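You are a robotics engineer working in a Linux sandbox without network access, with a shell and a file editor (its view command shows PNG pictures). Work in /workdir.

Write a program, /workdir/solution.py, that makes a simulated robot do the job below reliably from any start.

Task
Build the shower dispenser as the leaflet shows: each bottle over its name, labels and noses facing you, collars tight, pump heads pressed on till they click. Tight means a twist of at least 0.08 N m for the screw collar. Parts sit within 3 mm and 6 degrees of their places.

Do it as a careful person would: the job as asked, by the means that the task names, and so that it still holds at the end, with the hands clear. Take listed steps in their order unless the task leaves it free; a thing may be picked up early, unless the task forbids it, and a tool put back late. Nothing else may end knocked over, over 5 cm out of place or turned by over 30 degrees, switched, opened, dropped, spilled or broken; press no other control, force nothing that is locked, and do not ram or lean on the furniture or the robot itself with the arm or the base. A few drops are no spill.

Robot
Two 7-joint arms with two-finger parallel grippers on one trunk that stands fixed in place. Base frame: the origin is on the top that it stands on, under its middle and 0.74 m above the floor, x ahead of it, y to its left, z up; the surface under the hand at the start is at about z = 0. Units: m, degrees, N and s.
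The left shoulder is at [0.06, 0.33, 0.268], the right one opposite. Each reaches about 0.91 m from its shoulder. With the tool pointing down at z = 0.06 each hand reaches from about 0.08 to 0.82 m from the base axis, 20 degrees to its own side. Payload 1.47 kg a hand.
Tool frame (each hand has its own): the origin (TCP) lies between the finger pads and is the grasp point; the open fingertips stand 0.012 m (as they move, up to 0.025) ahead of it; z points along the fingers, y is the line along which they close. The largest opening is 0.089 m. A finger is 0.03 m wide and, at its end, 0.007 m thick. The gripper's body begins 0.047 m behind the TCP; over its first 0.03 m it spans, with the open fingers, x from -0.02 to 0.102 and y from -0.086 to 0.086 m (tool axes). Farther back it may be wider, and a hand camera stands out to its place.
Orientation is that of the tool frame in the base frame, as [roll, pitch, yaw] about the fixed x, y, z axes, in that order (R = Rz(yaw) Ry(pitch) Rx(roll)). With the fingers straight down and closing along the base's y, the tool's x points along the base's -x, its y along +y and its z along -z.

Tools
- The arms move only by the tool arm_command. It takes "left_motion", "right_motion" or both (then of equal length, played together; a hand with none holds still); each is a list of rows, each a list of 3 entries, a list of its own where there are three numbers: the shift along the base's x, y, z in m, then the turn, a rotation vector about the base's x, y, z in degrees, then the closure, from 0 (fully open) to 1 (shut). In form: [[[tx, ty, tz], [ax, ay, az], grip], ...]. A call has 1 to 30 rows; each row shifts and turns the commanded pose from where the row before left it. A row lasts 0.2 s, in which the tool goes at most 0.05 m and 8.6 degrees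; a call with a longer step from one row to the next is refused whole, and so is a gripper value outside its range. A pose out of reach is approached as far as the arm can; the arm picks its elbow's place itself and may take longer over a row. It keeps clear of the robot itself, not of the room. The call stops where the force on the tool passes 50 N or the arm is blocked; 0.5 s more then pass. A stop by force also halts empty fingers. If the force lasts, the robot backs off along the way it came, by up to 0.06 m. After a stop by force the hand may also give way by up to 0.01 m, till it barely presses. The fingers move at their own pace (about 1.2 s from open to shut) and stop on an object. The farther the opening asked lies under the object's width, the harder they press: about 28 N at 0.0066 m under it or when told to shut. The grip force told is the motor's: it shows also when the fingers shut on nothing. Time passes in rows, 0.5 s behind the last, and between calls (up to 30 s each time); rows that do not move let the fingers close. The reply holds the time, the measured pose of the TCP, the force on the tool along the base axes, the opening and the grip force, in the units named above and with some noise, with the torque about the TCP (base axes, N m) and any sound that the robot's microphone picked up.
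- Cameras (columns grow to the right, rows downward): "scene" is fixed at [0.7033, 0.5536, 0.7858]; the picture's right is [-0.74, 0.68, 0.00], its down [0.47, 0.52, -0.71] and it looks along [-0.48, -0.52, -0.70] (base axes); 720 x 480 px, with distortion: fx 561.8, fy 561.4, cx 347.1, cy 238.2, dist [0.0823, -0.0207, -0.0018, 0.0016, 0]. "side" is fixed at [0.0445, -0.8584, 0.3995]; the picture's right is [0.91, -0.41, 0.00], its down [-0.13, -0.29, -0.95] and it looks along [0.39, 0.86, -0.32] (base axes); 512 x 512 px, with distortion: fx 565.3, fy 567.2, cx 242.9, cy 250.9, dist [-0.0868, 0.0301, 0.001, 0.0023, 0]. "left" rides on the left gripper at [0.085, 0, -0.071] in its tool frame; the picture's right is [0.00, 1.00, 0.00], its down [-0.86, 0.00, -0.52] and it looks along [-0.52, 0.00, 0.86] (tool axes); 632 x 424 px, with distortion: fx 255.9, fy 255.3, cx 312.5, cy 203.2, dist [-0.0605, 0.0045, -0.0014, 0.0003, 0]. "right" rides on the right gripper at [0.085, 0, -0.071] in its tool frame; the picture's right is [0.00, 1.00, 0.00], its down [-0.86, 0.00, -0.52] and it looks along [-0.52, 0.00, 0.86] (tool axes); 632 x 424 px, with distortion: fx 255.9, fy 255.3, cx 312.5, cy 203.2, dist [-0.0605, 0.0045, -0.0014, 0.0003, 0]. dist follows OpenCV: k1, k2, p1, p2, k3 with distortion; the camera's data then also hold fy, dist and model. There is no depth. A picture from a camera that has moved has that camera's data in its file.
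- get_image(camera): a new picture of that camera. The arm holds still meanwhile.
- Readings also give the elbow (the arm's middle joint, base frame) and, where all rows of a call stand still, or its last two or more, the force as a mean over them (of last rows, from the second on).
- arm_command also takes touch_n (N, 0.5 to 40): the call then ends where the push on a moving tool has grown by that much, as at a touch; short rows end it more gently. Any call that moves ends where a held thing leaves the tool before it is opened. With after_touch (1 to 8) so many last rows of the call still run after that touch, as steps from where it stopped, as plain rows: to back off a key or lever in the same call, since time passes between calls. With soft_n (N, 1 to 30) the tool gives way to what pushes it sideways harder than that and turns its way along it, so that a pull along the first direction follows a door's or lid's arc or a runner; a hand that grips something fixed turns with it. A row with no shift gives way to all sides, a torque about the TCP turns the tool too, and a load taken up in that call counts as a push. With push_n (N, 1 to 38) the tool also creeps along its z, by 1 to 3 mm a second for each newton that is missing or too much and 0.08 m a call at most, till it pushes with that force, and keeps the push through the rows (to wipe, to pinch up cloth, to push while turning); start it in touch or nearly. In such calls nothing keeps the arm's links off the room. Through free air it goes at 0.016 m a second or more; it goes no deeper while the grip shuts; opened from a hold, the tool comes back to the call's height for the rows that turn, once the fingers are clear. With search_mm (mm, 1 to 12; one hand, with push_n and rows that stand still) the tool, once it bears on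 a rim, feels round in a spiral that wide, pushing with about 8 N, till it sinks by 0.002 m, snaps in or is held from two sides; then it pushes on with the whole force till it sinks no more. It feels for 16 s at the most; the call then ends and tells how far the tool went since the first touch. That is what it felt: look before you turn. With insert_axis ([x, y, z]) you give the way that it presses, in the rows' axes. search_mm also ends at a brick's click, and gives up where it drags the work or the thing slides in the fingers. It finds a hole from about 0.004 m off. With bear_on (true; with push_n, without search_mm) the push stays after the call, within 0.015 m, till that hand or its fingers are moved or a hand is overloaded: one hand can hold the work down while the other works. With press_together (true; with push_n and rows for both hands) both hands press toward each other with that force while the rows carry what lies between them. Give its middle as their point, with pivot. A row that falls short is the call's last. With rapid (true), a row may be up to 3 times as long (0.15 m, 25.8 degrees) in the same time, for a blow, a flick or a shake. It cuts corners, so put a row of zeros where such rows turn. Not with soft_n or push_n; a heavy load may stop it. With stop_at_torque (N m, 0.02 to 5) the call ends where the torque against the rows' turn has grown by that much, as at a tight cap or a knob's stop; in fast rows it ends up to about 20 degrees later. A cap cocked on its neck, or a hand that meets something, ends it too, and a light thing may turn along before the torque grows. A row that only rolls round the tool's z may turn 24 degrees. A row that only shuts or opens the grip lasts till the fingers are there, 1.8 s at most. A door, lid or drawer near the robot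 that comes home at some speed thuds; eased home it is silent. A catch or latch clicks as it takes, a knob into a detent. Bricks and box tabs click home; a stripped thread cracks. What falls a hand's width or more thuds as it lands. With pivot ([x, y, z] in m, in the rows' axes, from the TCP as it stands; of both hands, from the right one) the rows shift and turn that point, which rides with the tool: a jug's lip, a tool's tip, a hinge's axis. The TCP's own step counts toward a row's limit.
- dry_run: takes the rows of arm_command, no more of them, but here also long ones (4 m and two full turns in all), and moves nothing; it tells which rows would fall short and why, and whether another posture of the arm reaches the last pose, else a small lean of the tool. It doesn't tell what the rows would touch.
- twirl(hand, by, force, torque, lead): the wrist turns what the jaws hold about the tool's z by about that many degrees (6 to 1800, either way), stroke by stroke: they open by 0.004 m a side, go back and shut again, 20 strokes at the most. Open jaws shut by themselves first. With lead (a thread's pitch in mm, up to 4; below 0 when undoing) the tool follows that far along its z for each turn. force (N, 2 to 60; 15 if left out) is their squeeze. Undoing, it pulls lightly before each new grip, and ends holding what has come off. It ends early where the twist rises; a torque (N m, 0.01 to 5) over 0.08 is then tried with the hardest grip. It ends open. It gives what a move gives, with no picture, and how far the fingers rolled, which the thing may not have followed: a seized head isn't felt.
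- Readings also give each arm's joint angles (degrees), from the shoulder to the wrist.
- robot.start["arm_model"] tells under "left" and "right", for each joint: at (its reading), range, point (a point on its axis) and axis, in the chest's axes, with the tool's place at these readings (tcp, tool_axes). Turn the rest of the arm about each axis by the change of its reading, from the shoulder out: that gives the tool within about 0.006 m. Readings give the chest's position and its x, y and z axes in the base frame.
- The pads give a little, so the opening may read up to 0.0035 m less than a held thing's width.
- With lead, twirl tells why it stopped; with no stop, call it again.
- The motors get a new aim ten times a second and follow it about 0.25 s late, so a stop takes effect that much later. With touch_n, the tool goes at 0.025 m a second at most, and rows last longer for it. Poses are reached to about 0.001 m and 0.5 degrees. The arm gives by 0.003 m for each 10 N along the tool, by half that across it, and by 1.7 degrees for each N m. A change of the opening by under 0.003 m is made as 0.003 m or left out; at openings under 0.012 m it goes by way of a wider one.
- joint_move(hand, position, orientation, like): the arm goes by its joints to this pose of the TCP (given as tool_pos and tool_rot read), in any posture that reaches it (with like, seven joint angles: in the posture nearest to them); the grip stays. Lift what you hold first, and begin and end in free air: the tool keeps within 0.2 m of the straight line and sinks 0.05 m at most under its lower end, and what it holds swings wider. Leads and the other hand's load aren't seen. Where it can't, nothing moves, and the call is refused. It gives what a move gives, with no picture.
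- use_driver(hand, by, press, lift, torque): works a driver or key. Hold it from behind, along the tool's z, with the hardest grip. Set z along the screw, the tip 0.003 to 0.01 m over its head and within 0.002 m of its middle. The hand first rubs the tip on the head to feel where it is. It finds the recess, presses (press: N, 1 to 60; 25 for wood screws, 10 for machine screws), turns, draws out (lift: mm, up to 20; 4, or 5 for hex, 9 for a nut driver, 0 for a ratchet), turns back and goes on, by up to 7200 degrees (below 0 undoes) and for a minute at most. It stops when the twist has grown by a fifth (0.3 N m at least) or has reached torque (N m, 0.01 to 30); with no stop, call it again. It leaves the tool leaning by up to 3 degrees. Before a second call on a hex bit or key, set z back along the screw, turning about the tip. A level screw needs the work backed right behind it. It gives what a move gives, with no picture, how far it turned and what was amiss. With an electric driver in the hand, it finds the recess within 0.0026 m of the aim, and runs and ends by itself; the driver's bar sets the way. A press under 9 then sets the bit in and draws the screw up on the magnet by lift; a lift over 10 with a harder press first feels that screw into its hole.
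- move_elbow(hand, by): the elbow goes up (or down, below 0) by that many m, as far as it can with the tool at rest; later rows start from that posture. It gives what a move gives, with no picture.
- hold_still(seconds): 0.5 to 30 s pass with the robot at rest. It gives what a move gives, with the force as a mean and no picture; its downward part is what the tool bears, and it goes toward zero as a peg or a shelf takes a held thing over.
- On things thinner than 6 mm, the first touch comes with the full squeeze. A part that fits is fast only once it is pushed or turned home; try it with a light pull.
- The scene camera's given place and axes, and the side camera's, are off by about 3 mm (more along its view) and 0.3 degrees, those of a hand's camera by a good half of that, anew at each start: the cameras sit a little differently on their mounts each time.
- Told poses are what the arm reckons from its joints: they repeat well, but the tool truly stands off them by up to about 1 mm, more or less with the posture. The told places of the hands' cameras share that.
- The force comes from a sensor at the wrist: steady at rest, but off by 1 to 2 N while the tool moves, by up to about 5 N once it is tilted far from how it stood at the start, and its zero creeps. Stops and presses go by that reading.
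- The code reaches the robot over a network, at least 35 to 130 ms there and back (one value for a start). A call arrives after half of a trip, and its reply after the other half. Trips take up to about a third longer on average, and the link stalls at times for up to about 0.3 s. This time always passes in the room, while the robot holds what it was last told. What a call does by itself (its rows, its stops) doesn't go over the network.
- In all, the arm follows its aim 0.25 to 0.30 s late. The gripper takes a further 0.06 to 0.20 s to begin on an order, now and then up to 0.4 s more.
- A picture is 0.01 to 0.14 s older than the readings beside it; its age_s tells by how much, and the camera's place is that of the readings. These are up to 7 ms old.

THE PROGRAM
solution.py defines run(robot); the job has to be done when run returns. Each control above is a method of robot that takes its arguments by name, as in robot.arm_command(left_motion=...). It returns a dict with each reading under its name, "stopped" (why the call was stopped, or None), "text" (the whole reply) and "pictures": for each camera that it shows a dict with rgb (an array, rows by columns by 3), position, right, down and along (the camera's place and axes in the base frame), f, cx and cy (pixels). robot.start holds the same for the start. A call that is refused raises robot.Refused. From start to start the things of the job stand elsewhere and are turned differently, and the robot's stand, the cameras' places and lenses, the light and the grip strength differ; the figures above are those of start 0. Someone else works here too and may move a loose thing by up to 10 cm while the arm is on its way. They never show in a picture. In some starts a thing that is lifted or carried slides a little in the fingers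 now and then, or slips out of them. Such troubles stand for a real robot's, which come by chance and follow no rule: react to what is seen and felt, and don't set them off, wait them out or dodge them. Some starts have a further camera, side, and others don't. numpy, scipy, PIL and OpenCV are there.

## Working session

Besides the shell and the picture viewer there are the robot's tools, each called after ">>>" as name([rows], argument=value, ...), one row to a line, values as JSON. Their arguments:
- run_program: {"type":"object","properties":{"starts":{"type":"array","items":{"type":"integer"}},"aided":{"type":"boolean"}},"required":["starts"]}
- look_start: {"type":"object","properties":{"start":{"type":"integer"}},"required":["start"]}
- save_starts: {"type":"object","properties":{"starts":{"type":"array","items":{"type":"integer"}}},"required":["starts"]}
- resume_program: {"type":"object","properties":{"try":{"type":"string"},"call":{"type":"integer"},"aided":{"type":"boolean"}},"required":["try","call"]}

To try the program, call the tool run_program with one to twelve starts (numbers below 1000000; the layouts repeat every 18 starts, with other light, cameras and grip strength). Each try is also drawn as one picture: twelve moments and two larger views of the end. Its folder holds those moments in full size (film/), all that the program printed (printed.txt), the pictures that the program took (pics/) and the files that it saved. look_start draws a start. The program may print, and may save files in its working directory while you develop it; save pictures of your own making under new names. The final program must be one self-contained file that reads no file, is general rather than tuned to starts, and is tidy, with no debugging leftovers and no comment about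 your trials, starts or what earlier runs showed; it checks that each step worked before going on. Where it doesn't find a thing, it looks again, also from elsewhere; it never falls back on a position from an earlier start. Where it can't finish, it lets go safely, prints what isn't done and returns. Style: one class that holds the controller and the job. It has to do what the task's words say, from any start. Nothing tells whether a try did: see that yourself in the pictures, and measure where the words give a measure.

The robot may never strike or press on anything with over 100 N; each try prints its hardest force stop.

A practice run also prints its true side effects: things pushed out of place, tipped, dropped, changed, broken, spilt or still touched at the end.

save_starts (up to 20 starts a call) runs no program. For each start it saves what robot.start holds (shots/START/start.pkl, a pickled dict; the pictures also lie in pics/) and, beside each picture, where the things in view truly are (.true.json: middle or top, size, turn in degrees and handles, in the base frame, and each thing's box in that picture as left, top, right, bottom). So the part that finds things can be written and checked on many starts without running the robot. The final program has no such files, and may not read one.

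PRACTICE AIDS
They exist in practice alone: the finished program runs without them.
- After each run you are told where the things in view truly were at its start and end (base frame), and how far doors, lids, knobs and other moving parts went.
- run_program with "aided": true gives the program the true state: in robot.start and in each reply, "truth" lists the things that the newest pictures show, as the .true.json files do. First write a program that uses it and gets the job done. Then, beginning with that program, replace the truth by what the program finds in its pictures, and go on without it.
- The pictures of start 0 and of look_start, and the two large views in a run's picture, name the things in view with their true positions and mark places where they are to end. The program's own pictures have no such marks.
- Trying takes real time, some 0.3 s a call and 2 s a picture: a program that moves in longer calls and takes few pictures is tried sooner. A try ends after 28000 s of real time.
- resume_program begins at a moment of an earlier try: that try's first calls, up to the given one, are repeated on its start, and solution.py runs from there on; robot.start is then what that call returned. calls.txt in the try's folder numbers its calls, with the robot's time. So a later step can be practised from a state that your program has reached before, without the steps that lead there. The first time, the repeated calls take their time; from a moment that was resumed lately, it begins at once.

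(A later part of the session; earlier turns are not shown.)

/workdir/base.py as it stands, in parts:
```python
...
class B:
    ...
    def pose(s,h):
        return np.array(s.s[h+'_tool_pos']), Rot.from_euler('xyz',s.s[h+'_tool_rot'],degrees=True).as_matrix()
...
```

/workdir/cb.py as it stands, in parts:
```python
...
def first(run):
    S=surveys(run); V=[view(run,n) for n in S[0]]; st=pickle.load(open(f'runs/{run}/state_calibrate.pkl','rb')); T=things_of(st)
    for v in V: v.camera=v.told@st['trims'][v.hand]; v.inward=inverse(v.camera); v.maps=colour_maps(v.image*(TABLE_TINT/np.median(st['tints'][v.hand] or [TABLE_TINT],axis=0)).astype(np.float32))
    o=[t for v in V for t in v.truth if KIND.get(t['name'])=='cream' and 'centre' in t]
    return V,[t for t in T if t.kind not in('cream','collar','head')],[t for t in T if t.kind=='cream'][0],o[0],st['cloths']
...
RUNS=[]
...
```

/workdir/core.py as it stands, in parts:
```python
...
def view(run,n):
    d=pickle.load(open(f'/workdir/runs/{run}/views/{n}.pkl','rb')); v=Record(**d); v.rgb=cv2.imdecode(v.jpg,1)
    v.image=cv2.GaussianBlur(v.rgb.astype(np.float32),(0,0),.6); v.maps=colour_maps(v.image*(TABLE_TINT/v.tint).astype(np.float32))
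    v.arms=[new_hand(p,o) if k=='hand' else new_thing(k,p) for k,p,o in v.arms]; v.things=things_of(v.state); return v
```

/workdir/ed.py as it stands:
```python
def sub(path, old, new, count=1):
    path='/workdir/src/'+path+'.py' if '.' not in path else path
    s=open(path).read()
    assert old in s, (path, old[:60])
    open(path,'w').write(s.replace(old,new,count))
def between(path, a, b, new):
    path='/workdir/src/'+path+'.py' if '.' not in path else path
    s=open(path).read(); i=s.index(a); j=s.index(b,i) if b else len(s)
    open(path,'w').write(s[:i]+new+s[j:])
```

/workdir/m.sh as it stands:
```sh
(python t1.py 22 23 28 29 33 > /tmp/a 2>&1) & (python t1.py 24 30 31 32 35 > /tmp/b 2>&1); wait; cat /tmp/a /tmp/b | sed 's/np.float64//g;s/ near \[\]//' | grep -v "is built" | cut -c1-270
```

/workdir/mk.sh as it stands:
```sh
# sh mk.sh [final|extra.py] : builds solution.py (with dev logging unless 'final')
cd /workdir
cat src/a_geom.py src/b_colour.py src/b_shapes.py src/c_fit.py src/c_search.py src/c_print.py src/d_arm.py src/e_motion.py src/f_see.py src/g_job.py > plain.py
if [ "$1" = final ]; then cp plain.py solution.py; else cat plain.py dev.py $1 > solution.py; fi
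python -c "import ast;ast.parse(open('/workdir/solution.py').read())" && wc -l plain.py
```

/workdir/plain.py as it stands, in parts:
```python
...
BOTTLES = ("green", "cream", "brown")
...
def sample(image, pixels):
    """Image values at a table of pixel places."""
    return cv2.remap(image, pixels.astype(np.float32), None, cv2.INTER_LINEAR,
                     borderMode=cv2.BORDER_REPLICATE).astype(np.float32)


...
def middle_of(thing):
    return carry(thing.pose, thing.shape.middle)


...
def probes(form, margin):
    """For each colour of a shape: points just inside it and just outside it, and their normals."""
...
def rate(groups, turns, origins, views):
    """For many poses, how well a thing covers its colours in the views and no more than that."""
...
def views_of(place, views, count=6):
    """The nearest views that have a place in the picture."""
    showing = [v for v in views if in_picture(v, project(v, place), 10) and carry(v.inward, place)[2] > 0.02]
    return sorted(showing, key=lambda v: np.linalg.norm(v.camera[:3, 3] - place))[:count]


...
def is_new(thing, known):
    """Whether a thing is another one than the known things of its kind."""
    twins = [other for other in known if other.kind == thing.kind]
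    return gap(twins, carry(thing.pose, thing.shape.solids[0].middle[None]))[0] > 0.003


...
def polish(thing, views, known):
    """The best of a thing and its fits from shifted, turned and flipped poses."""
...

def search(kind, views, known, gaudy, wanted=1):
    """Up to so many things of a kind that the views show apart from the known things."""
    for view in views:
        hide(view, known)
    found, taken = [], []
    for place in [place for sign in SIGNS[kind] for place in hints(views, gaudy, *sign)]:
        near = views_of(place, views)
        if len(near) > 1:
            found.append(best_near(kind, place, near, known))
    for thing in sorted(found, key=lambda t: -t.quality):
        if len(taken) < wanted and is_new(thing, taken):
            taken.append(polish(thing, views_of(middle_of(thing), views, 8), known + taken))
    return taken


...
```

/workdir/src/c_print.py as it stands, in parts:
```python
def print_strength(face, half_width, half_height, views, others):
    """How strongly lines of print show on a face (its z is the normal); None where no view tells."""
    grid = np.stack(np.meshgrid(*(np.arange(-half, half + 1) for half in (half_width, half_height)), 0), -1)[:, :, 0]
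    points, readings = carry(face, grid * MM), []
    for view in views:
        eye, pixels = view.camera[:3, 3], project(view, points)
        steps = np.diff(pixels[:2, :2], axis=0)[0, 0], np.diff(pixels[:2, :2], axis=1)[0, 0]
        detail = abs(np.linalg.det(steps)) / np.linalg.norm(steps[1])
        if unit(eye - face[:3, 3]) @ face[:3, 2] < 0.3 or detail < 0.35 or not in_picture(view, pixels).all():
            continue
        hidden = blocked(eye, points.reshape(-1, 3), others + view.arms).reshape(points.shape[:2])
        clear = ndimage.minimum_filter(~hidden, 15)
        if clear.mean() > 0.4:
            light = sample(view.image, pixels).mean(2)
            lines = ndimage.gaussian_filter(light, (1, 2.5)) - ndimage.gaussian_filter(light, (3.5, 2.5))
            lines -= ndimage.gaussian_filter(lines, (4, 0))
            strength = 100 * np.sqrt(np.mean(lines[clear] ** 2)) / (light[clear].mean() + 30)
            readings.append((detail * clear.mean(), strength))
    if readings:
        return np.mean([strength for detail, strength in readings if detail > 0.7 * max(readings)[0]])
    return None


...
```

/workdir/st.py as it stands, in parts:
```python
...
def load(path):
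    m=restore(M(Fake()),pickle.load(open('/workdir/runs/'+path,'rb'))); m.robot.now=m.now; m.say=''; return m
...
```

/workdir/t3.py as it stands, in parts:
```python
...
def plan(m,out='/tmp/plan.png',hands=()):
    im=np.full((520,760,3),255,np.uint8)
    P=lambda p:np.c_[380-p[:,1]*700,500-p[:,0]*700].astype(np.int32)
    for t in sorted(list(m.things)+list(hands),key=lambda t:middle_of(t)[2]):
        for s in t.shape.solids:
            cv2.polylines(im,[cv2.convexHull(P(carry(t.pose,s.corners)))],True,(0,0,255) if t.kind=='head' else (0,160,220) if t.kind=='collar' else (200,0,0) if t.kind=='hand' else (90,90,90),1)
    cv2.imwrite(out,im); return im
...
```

View /tmp/plan.png

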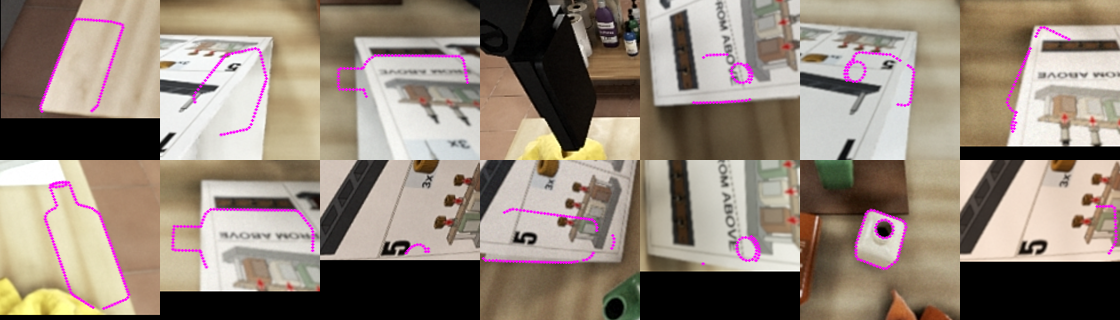

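```bash
cd /workdir && cat > ta.py <<'E'
from ed import *
sub('c_search','''def search(kind, views, known, gaudy, wanted=1):''','''def credit(thing, views):
    """Less than 1 for a bottle whose outline isn't filled with its colour: the leaflet has edges of all kinds."""
    if thing.kind not in BOTTLES:
        return 1
    near = views_of(middle_of(thing), views, 8)
    cover = rate(probes(thing.shape, 0.007), thing.pose[None, :3, :3], thing.pose[None, :3, 3], near)[0]
    return np.interp(cover, (0.03, 0.11), (0.4, 1))


def search(kind, views, known, gaudy, wanted=1):''')
sub('c_search','''key=lambda t: -t.quality):
        if len(taken) < wanted and is_new(thing, taken):
            taken.append(polish(thing, views_of(middle_of(thing), views, 8), known + taken))
''','''key=lambda t: -t.quality * credit(t, views)):
        if len(taken) < wanted and is_new(thing, taken):
            taken.append(polish(thing, views_of(middle_of(thing), views, 8), known + taken))
            taken[-1].quality *= credit(taken[-1], views)
''')
E
python ta.py; sh mk.sh; cat > tb.py <<'E'
from cb import *
for run in RUNS[int(sys.argv[1])::2]:
    V,K,C,o,G=first(run)
    F=search('cream',V,K,G,2)
    F.sort(key=lambda t:-t.quality)
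    print(run[9:],' '.join('%.2f/%.0f'%(t.quality,1e3*np.linalg.norm(middle_of(t)-o['centre'])) for t in F),end='; ',flush=True)
E
(OMP_NUM_THREADS=1 python tb.py 0 > /tmp/tc0.txt 2>&1 &) ; (OMP_NUM_THREADS=1 python tb.py 1 > /tmp/tc1.txt 2>&1 &) ; cat src/d_arm.py | head -5; cat src/e_motion.py
```

```text
2124 plain.py
def partner(hand):
    return HANDS[1 - HANDS.index(hand)]


def arm_model(start, hand):
FACING = -90
# Tool poses out of the way, empty and loaded, and one from which there is a free way to most others.
PARKED = {"left": shift(0.19, 0.56, 0.36) @ down(240), "right": shift(0.19, -0.56, 0.36) @ down(-240)}
WAITING = {"left": shift(0.32, 0.4, 0.37) @ down(190), "right": shift(0.32, -0.4, 0.37) @ down(-190)}
HUBS = {"left": shift(0.35, 0.15, 0.4) @ down(130), "right": shift(0.35, -0.15, 0.4) @ down(-130)}
# Two rounds of looks over the table, taken in turn: x, y and yaw of the left hand, mirrored for the right.
SURVEYS = (((0.36, -0.05, 90), (0.36, 0.18, 90), (0.45, 0.3, 180), (0.36, 0.17, 270), (0.36, 0.45, 270)),
           ((0.3, 0.02, 30), (0.48, 0.1, 130), (0.3, 0.12, 180), (0.5, 0.38, 220), (0.28, 0.42, 280)))
CAMERA_PLACE, CAMERA_SLANT, TABLE_TINT = np.array([0.085, 0, -0.071]), 31, np.array([1.13, 1.03, 0.84])
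COUNTS = {"leaflet": 1, "holder": 1, "pump board": 1, "bottle board": 1, "pump": 3, "bar": 1,
          "green": 1, "brown": 1, "cream": 1, "collar": 3, "head": 3}
LEAST_QUALITY = {**dict.fromkeys(COUNTS, 0.21), **dict.fromkeys(("green", "brown", "collar", "head"), 0.27),
                 "cream": 0.15}
# The height at which a part first comes to rest, and the heights over that from which it is aimed.
SEATS = {**dict.fromkeys(BOTTLES, 0.014), "bar": 0.121, "pump": 0.149, "collar": 0.1405, "head": 0.18}
ENTRIES = {**dict.fromkeys(BOTTLES, (0.036,)), "bar": (0.042,), "pump": (0.135, 0.042), "collar": (0.054,),
           "head": (0.016,)}
MEETING_PLACES = ((0.33, 0, 0.3), (0.4, 0, 0.33), (0.3, 0, 0.38))
# The way of a raking fingertip: share of the pull, and height.
RAKING = ((0, 0), (0, 0.008), (0.5, 0), (1, 0), (1, 0.008), (1.5, 0.05), (1.5, 0.2))
PITCH, COLLAR_TIGHT, HEAD_HOME = 0.003, 0.1315, 0.172
STEPS = [BOTTLES] * 3 + [("bar",)] + [("pump",)] * 3 + [("collar",)] * 3 + [("head",)] * 3


class Dispenser:
    """The controller and the job. A step that goes wrong raises RuntimeError and is tried anew."""

    def __init__(self, robot):
        self.robot, self.now = robot, robot.start
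        self.arms = {hand: arm_model(robot.start, hand) for hand in HANDS}
        self.closure = dict.fromkeys(HANDS, 0.0)
        self.loads = {}
        self.trims = {hand: np.eye(4) for hand in HANDS}
        self.tints = {hand: [] for hand in HANDS}
        self.mast = new_thing("mast", shift(0.04, 0, 0))
        self.things = [new_thing("column", shift(*arm.points[0, :2], 0)) for arm in self.arms.values()] + [self.mast]
        self.parked = {hand: self.body(hand, PARKED[hand]) + [new_thing("berth", shift(*arm.points[0, :2], 0))]
                       for hand, arm in self.arms.items()}
        self.holder, self.calibrated, self.surveys, self.clicks = None, False, 0, 0
        self.decoys, self.barred, self.sides, self.cloths = [], [], [], []

    # Moving

    def tool(self, hand):
        frame = shift(self.now[f"{hand}_tool_pos"])
        frame[:3, :3] = Rotation.from_euler("xyz", self.now[f"{hand}_tool_rot"], degrees=True).as_matrix()
        return frame

    def joints(self, hand):
        return np.array(self.now[f"{hand}_joint angles"], float)

    def opening(self, hand):
        return self.now[f"{hand}_opening"]

    def push(self, hand):
        return self.now[f"{hand}_force"][2]

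    def without(self, *things):
        return [other for other in self.things if all(other is not thing for thing in things)]

    def call(self, control, hand, arguments):
        """Runs a control of the robot and keeps track of what the hands hold."""
        self.now = getattr(self.robot, control)(**arguments)
        self.clicks += any(sound in self.now["text"].partition("heard:")[2] for sound in ("snap", "click"))
        for bearer, load in list(self.loads.items()):
            load.thing.pose = self.tool(bearer) @ load.offset
            if self.opening(bearer) < 0.002 or (bearer == hand and "left the tool" in (self.now["stopped"] or "")):
                del self.loads[bearer]
                self.things = self.without(load.thing)
                raise RuntimeError(f"the {load.thing.kind} slipped out of the {bearer} hand")

    def rows(self, hand, steps, **options):
        motion = [[list(map(float, offset)), list(map(float, spin)), self.closure[hand]] for offset, spin in steps]
        self.call("arm_command", hand, {f"{hand}_motion": motion, **options})

    def stay(self, hand, count, **options):
        self.rows(hand, [(np.zeros(3), np.zeros(3))] * count, **options)

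    def jaws(self, hand, opening):
        self.closure[hand] = float(np.clip(1 - opening / 0.089, 0, 1))
        self.stay(hand, 1)

    def glide(self, hand, goal, step=0.02, **options):
        """Moves straight to a pose; with touch_n, tells whether a touch ended the move."""
        offset, spin = change(self.tool(hand), goal)
        count = int(np.ceil(max(np.linalg.norm(offset) / step, np.linalg.norm(spin) / 5, 1)))
        return self.follow(hand, [(offset / count, spin / count)] * count, **options)

    def follow(self, hand, steps, **options):
        """Makes any number of small steps; with touch_n, tells whether a touch ended them."""
        for first in range(0, len(steps), 30):
            self.rows(hand, steps[first:first + 30], **options)
            if self.now["stopped"] and "touch_n" in options:
                return True
            if self.now["stopped"]:
                raise RuntimeError(f"the {hand} arm was stopped: {self.now['stopped']}")
        return False

    def lower(self, hand, goal, force=5):
        """Feels its way to a pose; tells whether something holds the tool up."""
        left = np.inf
        while True:
            touched = self.glide(hand, goal, 0.002, touch_n=force)
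            before, left = left, np.linalg.norm(change(self.tool(hand), goal)[0])
            if left < (0.006 if touched else 0.0015) or before - left < 0.0015:
                return touched

    def bear_down(self, hand, goal, most):
        """Presses straight down to a pose, a force or a click, and eases off; tells whether there was a click."""
        start, rest, clicks, sent, still = self.tool(hand), self.push(hand), self.clicks, np.zeros(3), np.zeros(3)
        for _ in range(30):
            step = 0.7 * change(self.tool(hand), goal)[0] * (1, 1, 0) - 0.002 * Z
            self.rows(hand, [(step, still), (still, still), (still, still)])
            sent += step
            there, hard = self.tool(hand)[2, 3] < goal[2, 3], self.push(hand) - rest > most
            if there or hard or self.clicks > clicks or self.now["stopped"]:
                break
        if not self.now["stopped"]:
            self.follow(hand, [((change(start, self.tool(hand))[0] - sent) / 5, still)] * 5)
        return self.clicks > clicks

    def body(self, hand, tool=None):
        """An arm as it stands, or at a tool pose: hand, forearm and upper arm."""
        arm = self.arms[hand]
        _, points, axes = forward(arm, self.joints(hand) if tool is None else posture(arm, tool))
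        return [new_hand(self.tool(hand) if tool is None else tool, self.opening(hand)), forearm(points, axes),
                new_thing("limb", along(points[1], points[3] - points[1]))]

    def obstacles(self, hand, *ignored):
        load = [self.loads[hand].thing] if hand in self.loads else []
        return self.without(*load, *ignored) + self.body(partner(hand))

    def room(self, hand, joints, tool=None, obstacles=None):
        """Clearance of an arm and its load in a posture."""
        frame = forward(self.arms[hand], joints)[0] if tool is None else tool
        obstacles = self.obstacles(hand) if obstacles is None else obstacles
        movers = [new_hand(frame, self.opening(hand))]
        if hand in self.loads:
            movers.append(new_thing(self.loads[hand].thing.kind, frame @ self.loads[hand].offset))
        unseen = frame[2, 3] - 0.28 if not self.surveys else 1
        return min(unseen, clearance(movers, obstacles), self.forearm_room(hand, joints, obstacles))

    def forearm_room(self, hand, joints, obstacles):
        """Clearance of a forearm; the robot lets it pass close by its mast, but no closer."""
        limb = [forearm(*forward(self.arms[hand], joints)[1:])]
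        if clearance(limb, [self.mast]) < 0.005:
            return -1.0
        return clearance(limb, [thing for thing in obstacles if thing.kind not in ("column", "mast")])

    def stance(self, hand, tool, opening, obstacles):
        """Clearance of an empty hand at a pose; below zero where the arm can't get there."""
        joints, obstacles = posture(self.arms[hand], tool), obstacles + self.parked[partner(hand)]
        if joints is None or self.forearm_room(hand, joints, obstacles) < 0.005 or any(
                other == hand and alike(pose, tool, 0.03, 12) for other, pose in self.barred):
            return -1.0
        return clearance([new_hand(tool, opening)], obstacles)

    def shafts(self, hand, frame, start, obstacles):
        """Poses and postures in free air that lie above a pose: straight above it, else slantwise."""
        least = min(self.room(hand, start, frame, obstacles), 0.004) - 0.003
        for way in ways_up(frame):
            joints = start
            for rise in np.arange(0, 0.3, 0.02):
                above = moved(frame, rise * way)
                joints = posture(self.arms[hand], above, joints)
                room = -1 if joints is None else self.room(hand, joints, above, obstacles)
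                if room < least:
                    break
                if room > 0.018 and round(rise / 0.02) % 2 == 0:
                    yield rise * np.linalg.norm(way) ** 3, above, joints
            else:
                return

    def reach(self, hand, goal):
        """Takes the tool to a pose, by a roundabout way if there is no direct one; tells whether it got there."""
        vias = None, HUBS[hand], (WAITING if hand in self.loads else PARKED)[hand]
        return posture(self.arms[hand], goal) is not None and any(
            (via is None or self.route(hand, via)) and self.route(hand, goal) for via in vias)

    def travel(self, hand, goal):
        """Takes the tool to a pose, first up and out from the robot if there is no other way."""
        if self.reach(hand, goal):
            return
        self.rise(hand)
        self.glide(hand, moved(self.tool(hand), max(0.38 - self.tool(hand)[0, 3], 0) * (X + 0.4 * Z)))
        if not self.reach(hand, goal):
            self.barred.append((hand, goal))
            raise RuntimeError(f"the {hand} arm finds no free way")

    def route(self, hand, goal):
        """Takes the tool to a pose through free air, no higher than it has to; tells whether it got there."""
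        joints, obstacles = posture(self.arms[hand], goal), self.obstacles(hand)
        starts = list(self.shafts(hand, self.tool(hand), self.joints(hand), obstacles))
        least = 0.012 if starts else min(self.room(hand, self.joints(hand)) - 0.006, 0.012)
        starts = starts or [(0, self.tool(hand), self.joints(hand))]
        ends = [] if joints is None else list(self.shafts(hand, goal, joints, obstacles))
        for start, end in sorted(itertools.product(starts, ends), key=lambda pair: pair[0][0] + pair[1][0]):
            shares = np.linspace(0, 1, int(np.abs(end[2] - start[2]).max() / 5) + 3)[1:-1]
            if all(self.room(hand, start[2] + share * (end[2] - start[2]), None, obstacles)
                   > min(least + 0.1 * min(share, 1 - share), 0.028)
                   for share in sorted(shares, key=lambda s: abs(s - 0.5))):
                if start[0]:
                    self.glide(hand, start[1])
                if self.swing(hand, *end[1:]):
                    if end[0]:
                        self.glide(hand, goal)
                    return alike(self.tool(hand), goal, 0.006, 4)
                break
        return False

    def sweep(self, hand, joints):
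        """Takes the tool gently to where a posture has it, so that a load which slips isn't flung.

        The elbow strays meanwhile; if far, it is brought most of the way back with the tool at rest.
        """
        def steps(count):
            poses = [forward(self.arms[hand], each)[0] for each in np.linspace(self.joints(hand), joints, count + 1)]
            return [change(*pair) for pair in itertools.pairwise(poses)]

        pace = np.max(np.linalg.norm(steps(10), axis=2) / (0.028, 7.5))
        self.follow(hand, steps(int(10 * pace) + 1))
        for near in np.linspace(self.joints(hand), joints, int(abs(joints - self.joints(hand)).max() / 30) + 2)[1:-1]:
            near = posture(self.arms[hand], self.tool(hand), near)
            if near is not None:
                self.take_posture(hand, self.tool(hand), near)

    def swing(self, hand, goal, joints):
        """Moves by the joints, a wide swing in stages; tells whether the robot would."""
        gently = hand in self.loads and min(self.joints(hand)[5], joints[5]) > 15
        count = int(abs(joints - self.joints(hand))[0] / (40 if gently else 80)) + 1
        for stage, between in enumerate(np.linspace(self.joints(hand), joints, count + 1)[1:], 1):
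            if gently:
                self.sweep(hand, between)
            if not self.take_posture(hand, goal if stage == count else forward(self.arms[hand], between)[0], between):
                return False
        return True

    def take_posture(self, hand, goal, joints):
        """Moves by the joints to a pose; tells whether the robot would."""
        axes, level = goal[:3, :3], np.hypot(*goal[:2, 0])
        angles = [heading([axes[2, 2], axes[2, 1]]), heading([level, -axes[2, 0]]), heading(axes[:, 0])]
        if level < 1e-4:
            angles[0], angles[2] = heading([axes[1, 1], -axes[1, 2]]), 0.0
        try:
            self.call("joint_move", hand, dict(hand=hand, position=goal[:3, 3].tolist(),
                                               orientation=list(map(float, angles)), like=joints.tolist()))
        except self.robot.Refused:
            return False
        if self.now["stopped"]:
            raise RuntimeError(f"the {hand} arm was stopped: {self.now['stopped']}")
        return True

    def way_up(self, hand):
        return next(self.shafts(hand, self.tool(hand), self.joints(hand), self.obstacles(hand)), None)

    def rise(self, hand):
        """Takes the tool into free air and then straight up, over all that stands on the table."""
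        way = self.way_up(hand)
        if way and way[0]:
            self.glide(hand, way[1], 0.01)
        lack = 0.33 - self.tool(hand)[2, 3]
        if lack > 0.005:
            self.glide(hand, moved(self.tool(hand), lack * Z), 0.015)

    def park(self, hand):
        """Takes a hand out of the way; with a load it stays well over the table."""
        place = (WAITING if hand in self.loads else PARKED)[hand]
        if not alike(self.tool(hand), place, 0.02, 180):
            self.travel(hand, place)

    def hands_for(self, place):
        return sorted(HANDS, key=lambda hand: np.linalg.norm(place - self.arms[hand].points[0]))
```

```bash
cd /workdir && python - <<'E'
import pickle,numpy as np
out=pickle.load(open('/tmp/faces.pkl','rb'))
for k in ('green','cream','brown'):
    for lab in (1,0):
        s=np.array([o['s'] for o in out if o['kind']==k and (o['side']==0)==lab]); print(k,lab,len(s),np.round(np.percentile(s,(0,2,10,50,90,98,100)),2))
print([(o['run'],o['n'],round(o['s'],2),o['sure']) for o in out if o['kind']=='cream' and o['side']==0 and o['s']<1.2])
E
sleep 560; cat /tmp/tc0.txt /tmp/tc1.txt
```

```text
green 1 103 [2.26 2.6  3.47 4.67 6.31 7.32 7.59]
green 0 242 [0.08 0.16 0.18 0.26 0.42 0.54 0.94]
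cream 1 103 [0.24 0.72 1.99 3.19 4.88 5.28 5.48]
cream 0 327 [0.03 0.05 0.09 0.18 0.3  0.43 7.17]
brown 1 85 [ 4.29  4.92  6.25  8.49 10.26 11.63 11.77]
brown 0 247 [0.13 0.15 0.17 0.28 0.46 0.56 1.91]
[('020_start108', 101, 0.99, 'True'), ('022_start126', 115, 0.8, 'True'), ('024_start144', 114, 0.5, 'True'), ('025_start144', 102, 0.24, 'True'), ('027_start178', 119, 0.72, 'True'), ('027_start180', 99, 0.76, 'True')]
181 0.32/2 0.09/985; 179 0.52/1 0.09/208; 177 0.35/1 0.13/570; 175 0.33/2 0.08/189; 173 0.35/1 0.11/959; 171 0.33/1 0.10/440; 169 0.33/1 0.08/86; 167 0.34/2 0.12/33; 165 0.31/2 0.24/623; 163 0.37/2 0.09/1004; 161 0.44/2 0.04/174; 159 0.34/1 0.07/572; 158 0.35/0 0.28/1058; 156 0.41/2 0.09/50; 154 0.40/2 0.07/239; 152 0.43/3 0.17/855; 150 0.31/1 0.16/911; 141 0.26/1 0.17/392; 147 0.34/1 0.14/33; 145 0.37/1 0.11/297; 142 0.28/1 0.11/972; 133 0.29/1 0.06/624; 180 0.28/2 0.08/961; 178 0.33/1 0.15/76; 176 0.23/3 0.11/1044; 174 0.48/2 0.08/322; 172 0.39/1 0.05/477; 170 0.61/2 0.10/416; 168 0.31/1 0.22/987; 166 0.45/2 0.06/188; 164 0.32/2 0.18/514; 162 0.41/2 0.11/162; 160 0.34/1 0.10/497; 149 0.35/1 0.07/664; 157 0.36/1 0.09/350; 155 0.28/2 0.12/176; 153 0.54/1 0.11/815; 151 0.36/1 0.10/41; 144 0.32/1 0.07/221; 148 0.47/0 0.11/190; 146 0.50/2 0.15/437; 143 0.42/2 0.18/860; 137 0.32/1 0.13/405; 132 0.28/1 0.08/565; 
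```

```bash
cd /workdir && pkill -f tb.py; python - <<'E'
import pickle,numpy as np,cv2
out=pickle.load(open('/tmp/faces.pkl','rb'))
B=[o for o in out if (o['side']!=0 and o['s']>0.75) or (o['side']==0 and o['s']<1.2)]
print([(o['run'][:3]+'_'+o['run'][9:],o['n'],o['kind'],o['side'],round(o['s'],2),o['sure']) for o in B])
cv2.imwrite('/tmp/plan.png',cv2.resize(np.hstack([o['im'][::-1,:,::-1] for o in B]),None,fx=2,fy=2))
E
```

```text
[('020_108', 101, 'cream', 0, 0.99, 'True'), ('022_126', 115, 'cream', 0, 0.8, 'True'), ('024_144', 114, 'cream', 0, 0.5, 'True'), ('024_147', 68, 'green', 180, 0.94, 'True'), ('025_144', 102, 'cream', 0, 0.24, 'True'), ('027_178', 80, 'brown', 180, 1.91, 'True'), ('027_178', 116, 'cream', 180, 0.87, 'True'), ('027_178', 119, 'cream', 0, 0.72, 'True'), ('027_178', 122, 'cream', 90, 7.17, 'True'), ('027_180', 99, 'cream', 0, 0.76, 'True')][ WARN:0@0.048] global loadsave.cpp:1063 imwrite_ Unsupported depth image for selected encoder is fallbacked to CV_8U.
```

View /tmp/plan.png

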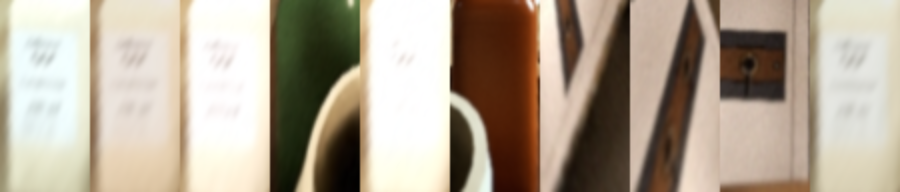

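```bash
cd /workdir && python - <<'E'
import pickle,numpy as np,cv2
out=pickle.load(open('/tmp/faces.pkl','rb'))
for lab in (1,0):
    R=sorted([(round(float(o['im'][17:84,12:33].mean())),round(o['s'],2),o['run'][:3]+'_'+o['run'][9:]) for o in out if o['kind']=='cream' and (o['side']==0)==lab])[::-1]
    print(lab,len(R),R[:16])
print([(o['n'],o['side'],round(o['s'],2),round(float(o['im'][17:84,12:33].mean()))) for o in out if o['run']=='025_start144' and o['kind']=='cream'])
E
```

```text
1 103 [(254, 0.24, '025_144'), (251, 0.5, '024_144'), (249, 1.83, '026_168'), (248, 1.43, '027_179'), (246, 2.51, '025_144'), (243, 3.51, '027_179'), (241, 2.98, '020_108'), (239, 3.27, '025_150'), (238, 0.99, '020_108'), (237, 3.64, '020_118'), (237, 3.13, '023_136'), (236, 2.01, '022_113'), (235, 2.05, '020_113'), (233, 2.98, '020_118'), (227, 3.03, '022_126'), (227, 2.33, '023_136')]
0 327 [(255, 0.03, '024_133'), (254, 0.05, '022_127'), (254, 0.03, '020_112'), (253, 0.04, '025_155'), (252, 0.07, '025_153'), (251, 0.04, '020_118'), (251, 0.03, '019_51'), (250, 0.14, '019_56'), (250, 0.05, '020_51'), (248, 0.06, '019_103'), (247, 0.08, '024_148'), (245, 0.12, '019_56'), (245, 0.1, '024_145'), (244, 0.12, '027_173'), (244, 0.11, '023_138'), (244, 0.08, '019_78')]
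[(102, 0, 0.24, 254), (104, 270, 0.2, 200), (106, 90, 0.18, 183), (108, 90, 0.2, 178), (111, 180, 0.31, 135), (115, 270, 0.2, 191), (118, 0, 2.51, 246)]
```

```bash
cd /workdir && cat > ta.py <<'E'
from ed import *
sub('c_print','''        clear = ndimage.minimum_filter(~hidden, 15)
        if clear.mean() > 0.4:
            light = sample(view.image, pixels).mean(2)
''','''        clear, light = ndimage.minimum_filter(~hidden, 15), sample(view.image, pixels).mean(2)
        overexposed = light.mean() > 252
        if clear.mean() > 0.4 and not overexposed:
''')
E
python ta.py; sh mk.sh; awk 'length>120' src/*.py
timeout 570 sh m.sh | grep -v '^  '
```

```text
2124 plain.py
22  Hr3/3 grL0 brL0 crL7*s crL0 baL2 puR1 puR0 puR0 coR5[7s] coR3[4s] coR1 heR1 heR2 heR18*[8s]P heR5* bad 22 sim 1565 cpu 93
23  ? Hr18/18 ? grL0 crL0 brL0 baL3 puR1 puR0 puR0 coR3[3s] coR2 coR4[3s] heR1 heR1 heR21*[3s]P heR7*[4s] bad 0 sim 1546 cpu 169
28  Hr7/7 crL0 grL18*P grR10*s grL0 brL8*s brR0 baL1 puR0 puR0 puR1 coR2 coR2 coR7*[5s]s coR0 heR2 heR1 heR2 bad 0 sim 1678 cpu 90
29  Hl5/5 brL2 crL1 grL10*s grL0 baL3 puR0 puR0 puR0 coR3[4s] coR3 coR4 heR1 heR2 heR2 bad 0 sim 1477 cpu 67
33  ? Hl6/6 ? brL0 grL0 crL0 baL3 puR1 puR1 puR0 coR3[4s] coR2 coR3 heR20*[10s]P heR0 heR1 heR2 bad 0 sim 1523 cpu 120
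24  ? Hr14/14 ? grL0 crL0 brL9*s brL0 baL1 puR1 puR0 puR0 coR2 coR2 coR4 heR1 heR1 heR22*P heR6* bad 0 sim 1612 cpu 99
30  Hr25/25 brL0 grL0 crL0 baL1 puR1 puR1 puR1 coR1 coR2 coR3 heR3 heR3 heR5* bad 0 sim 1488 cpu 97
31  Hl16/16 grL0 crL0 brL0 baL1 puR1 puR0 puR0 coR3[3s] coR2 coR1 heR2 heR1 heR6* bad 0 sim 1451 cpu 67
32  Hr19/19 crL0 grL6*s grL0 brL8*s brR0 baL1 puR0 puR0 puR0 coR4[4s] coR2 coR3[3s] heR1 heR1 heR1 bad 0 sim 1557 cpu 105
35  Hr8/8 crL0 brL0 grL0 baL1 puR1 puR0 puR1 coR2[3s] coR2 coR2 heR2 heR1 heR5* bad 0 sim 1470 cpu 96
```

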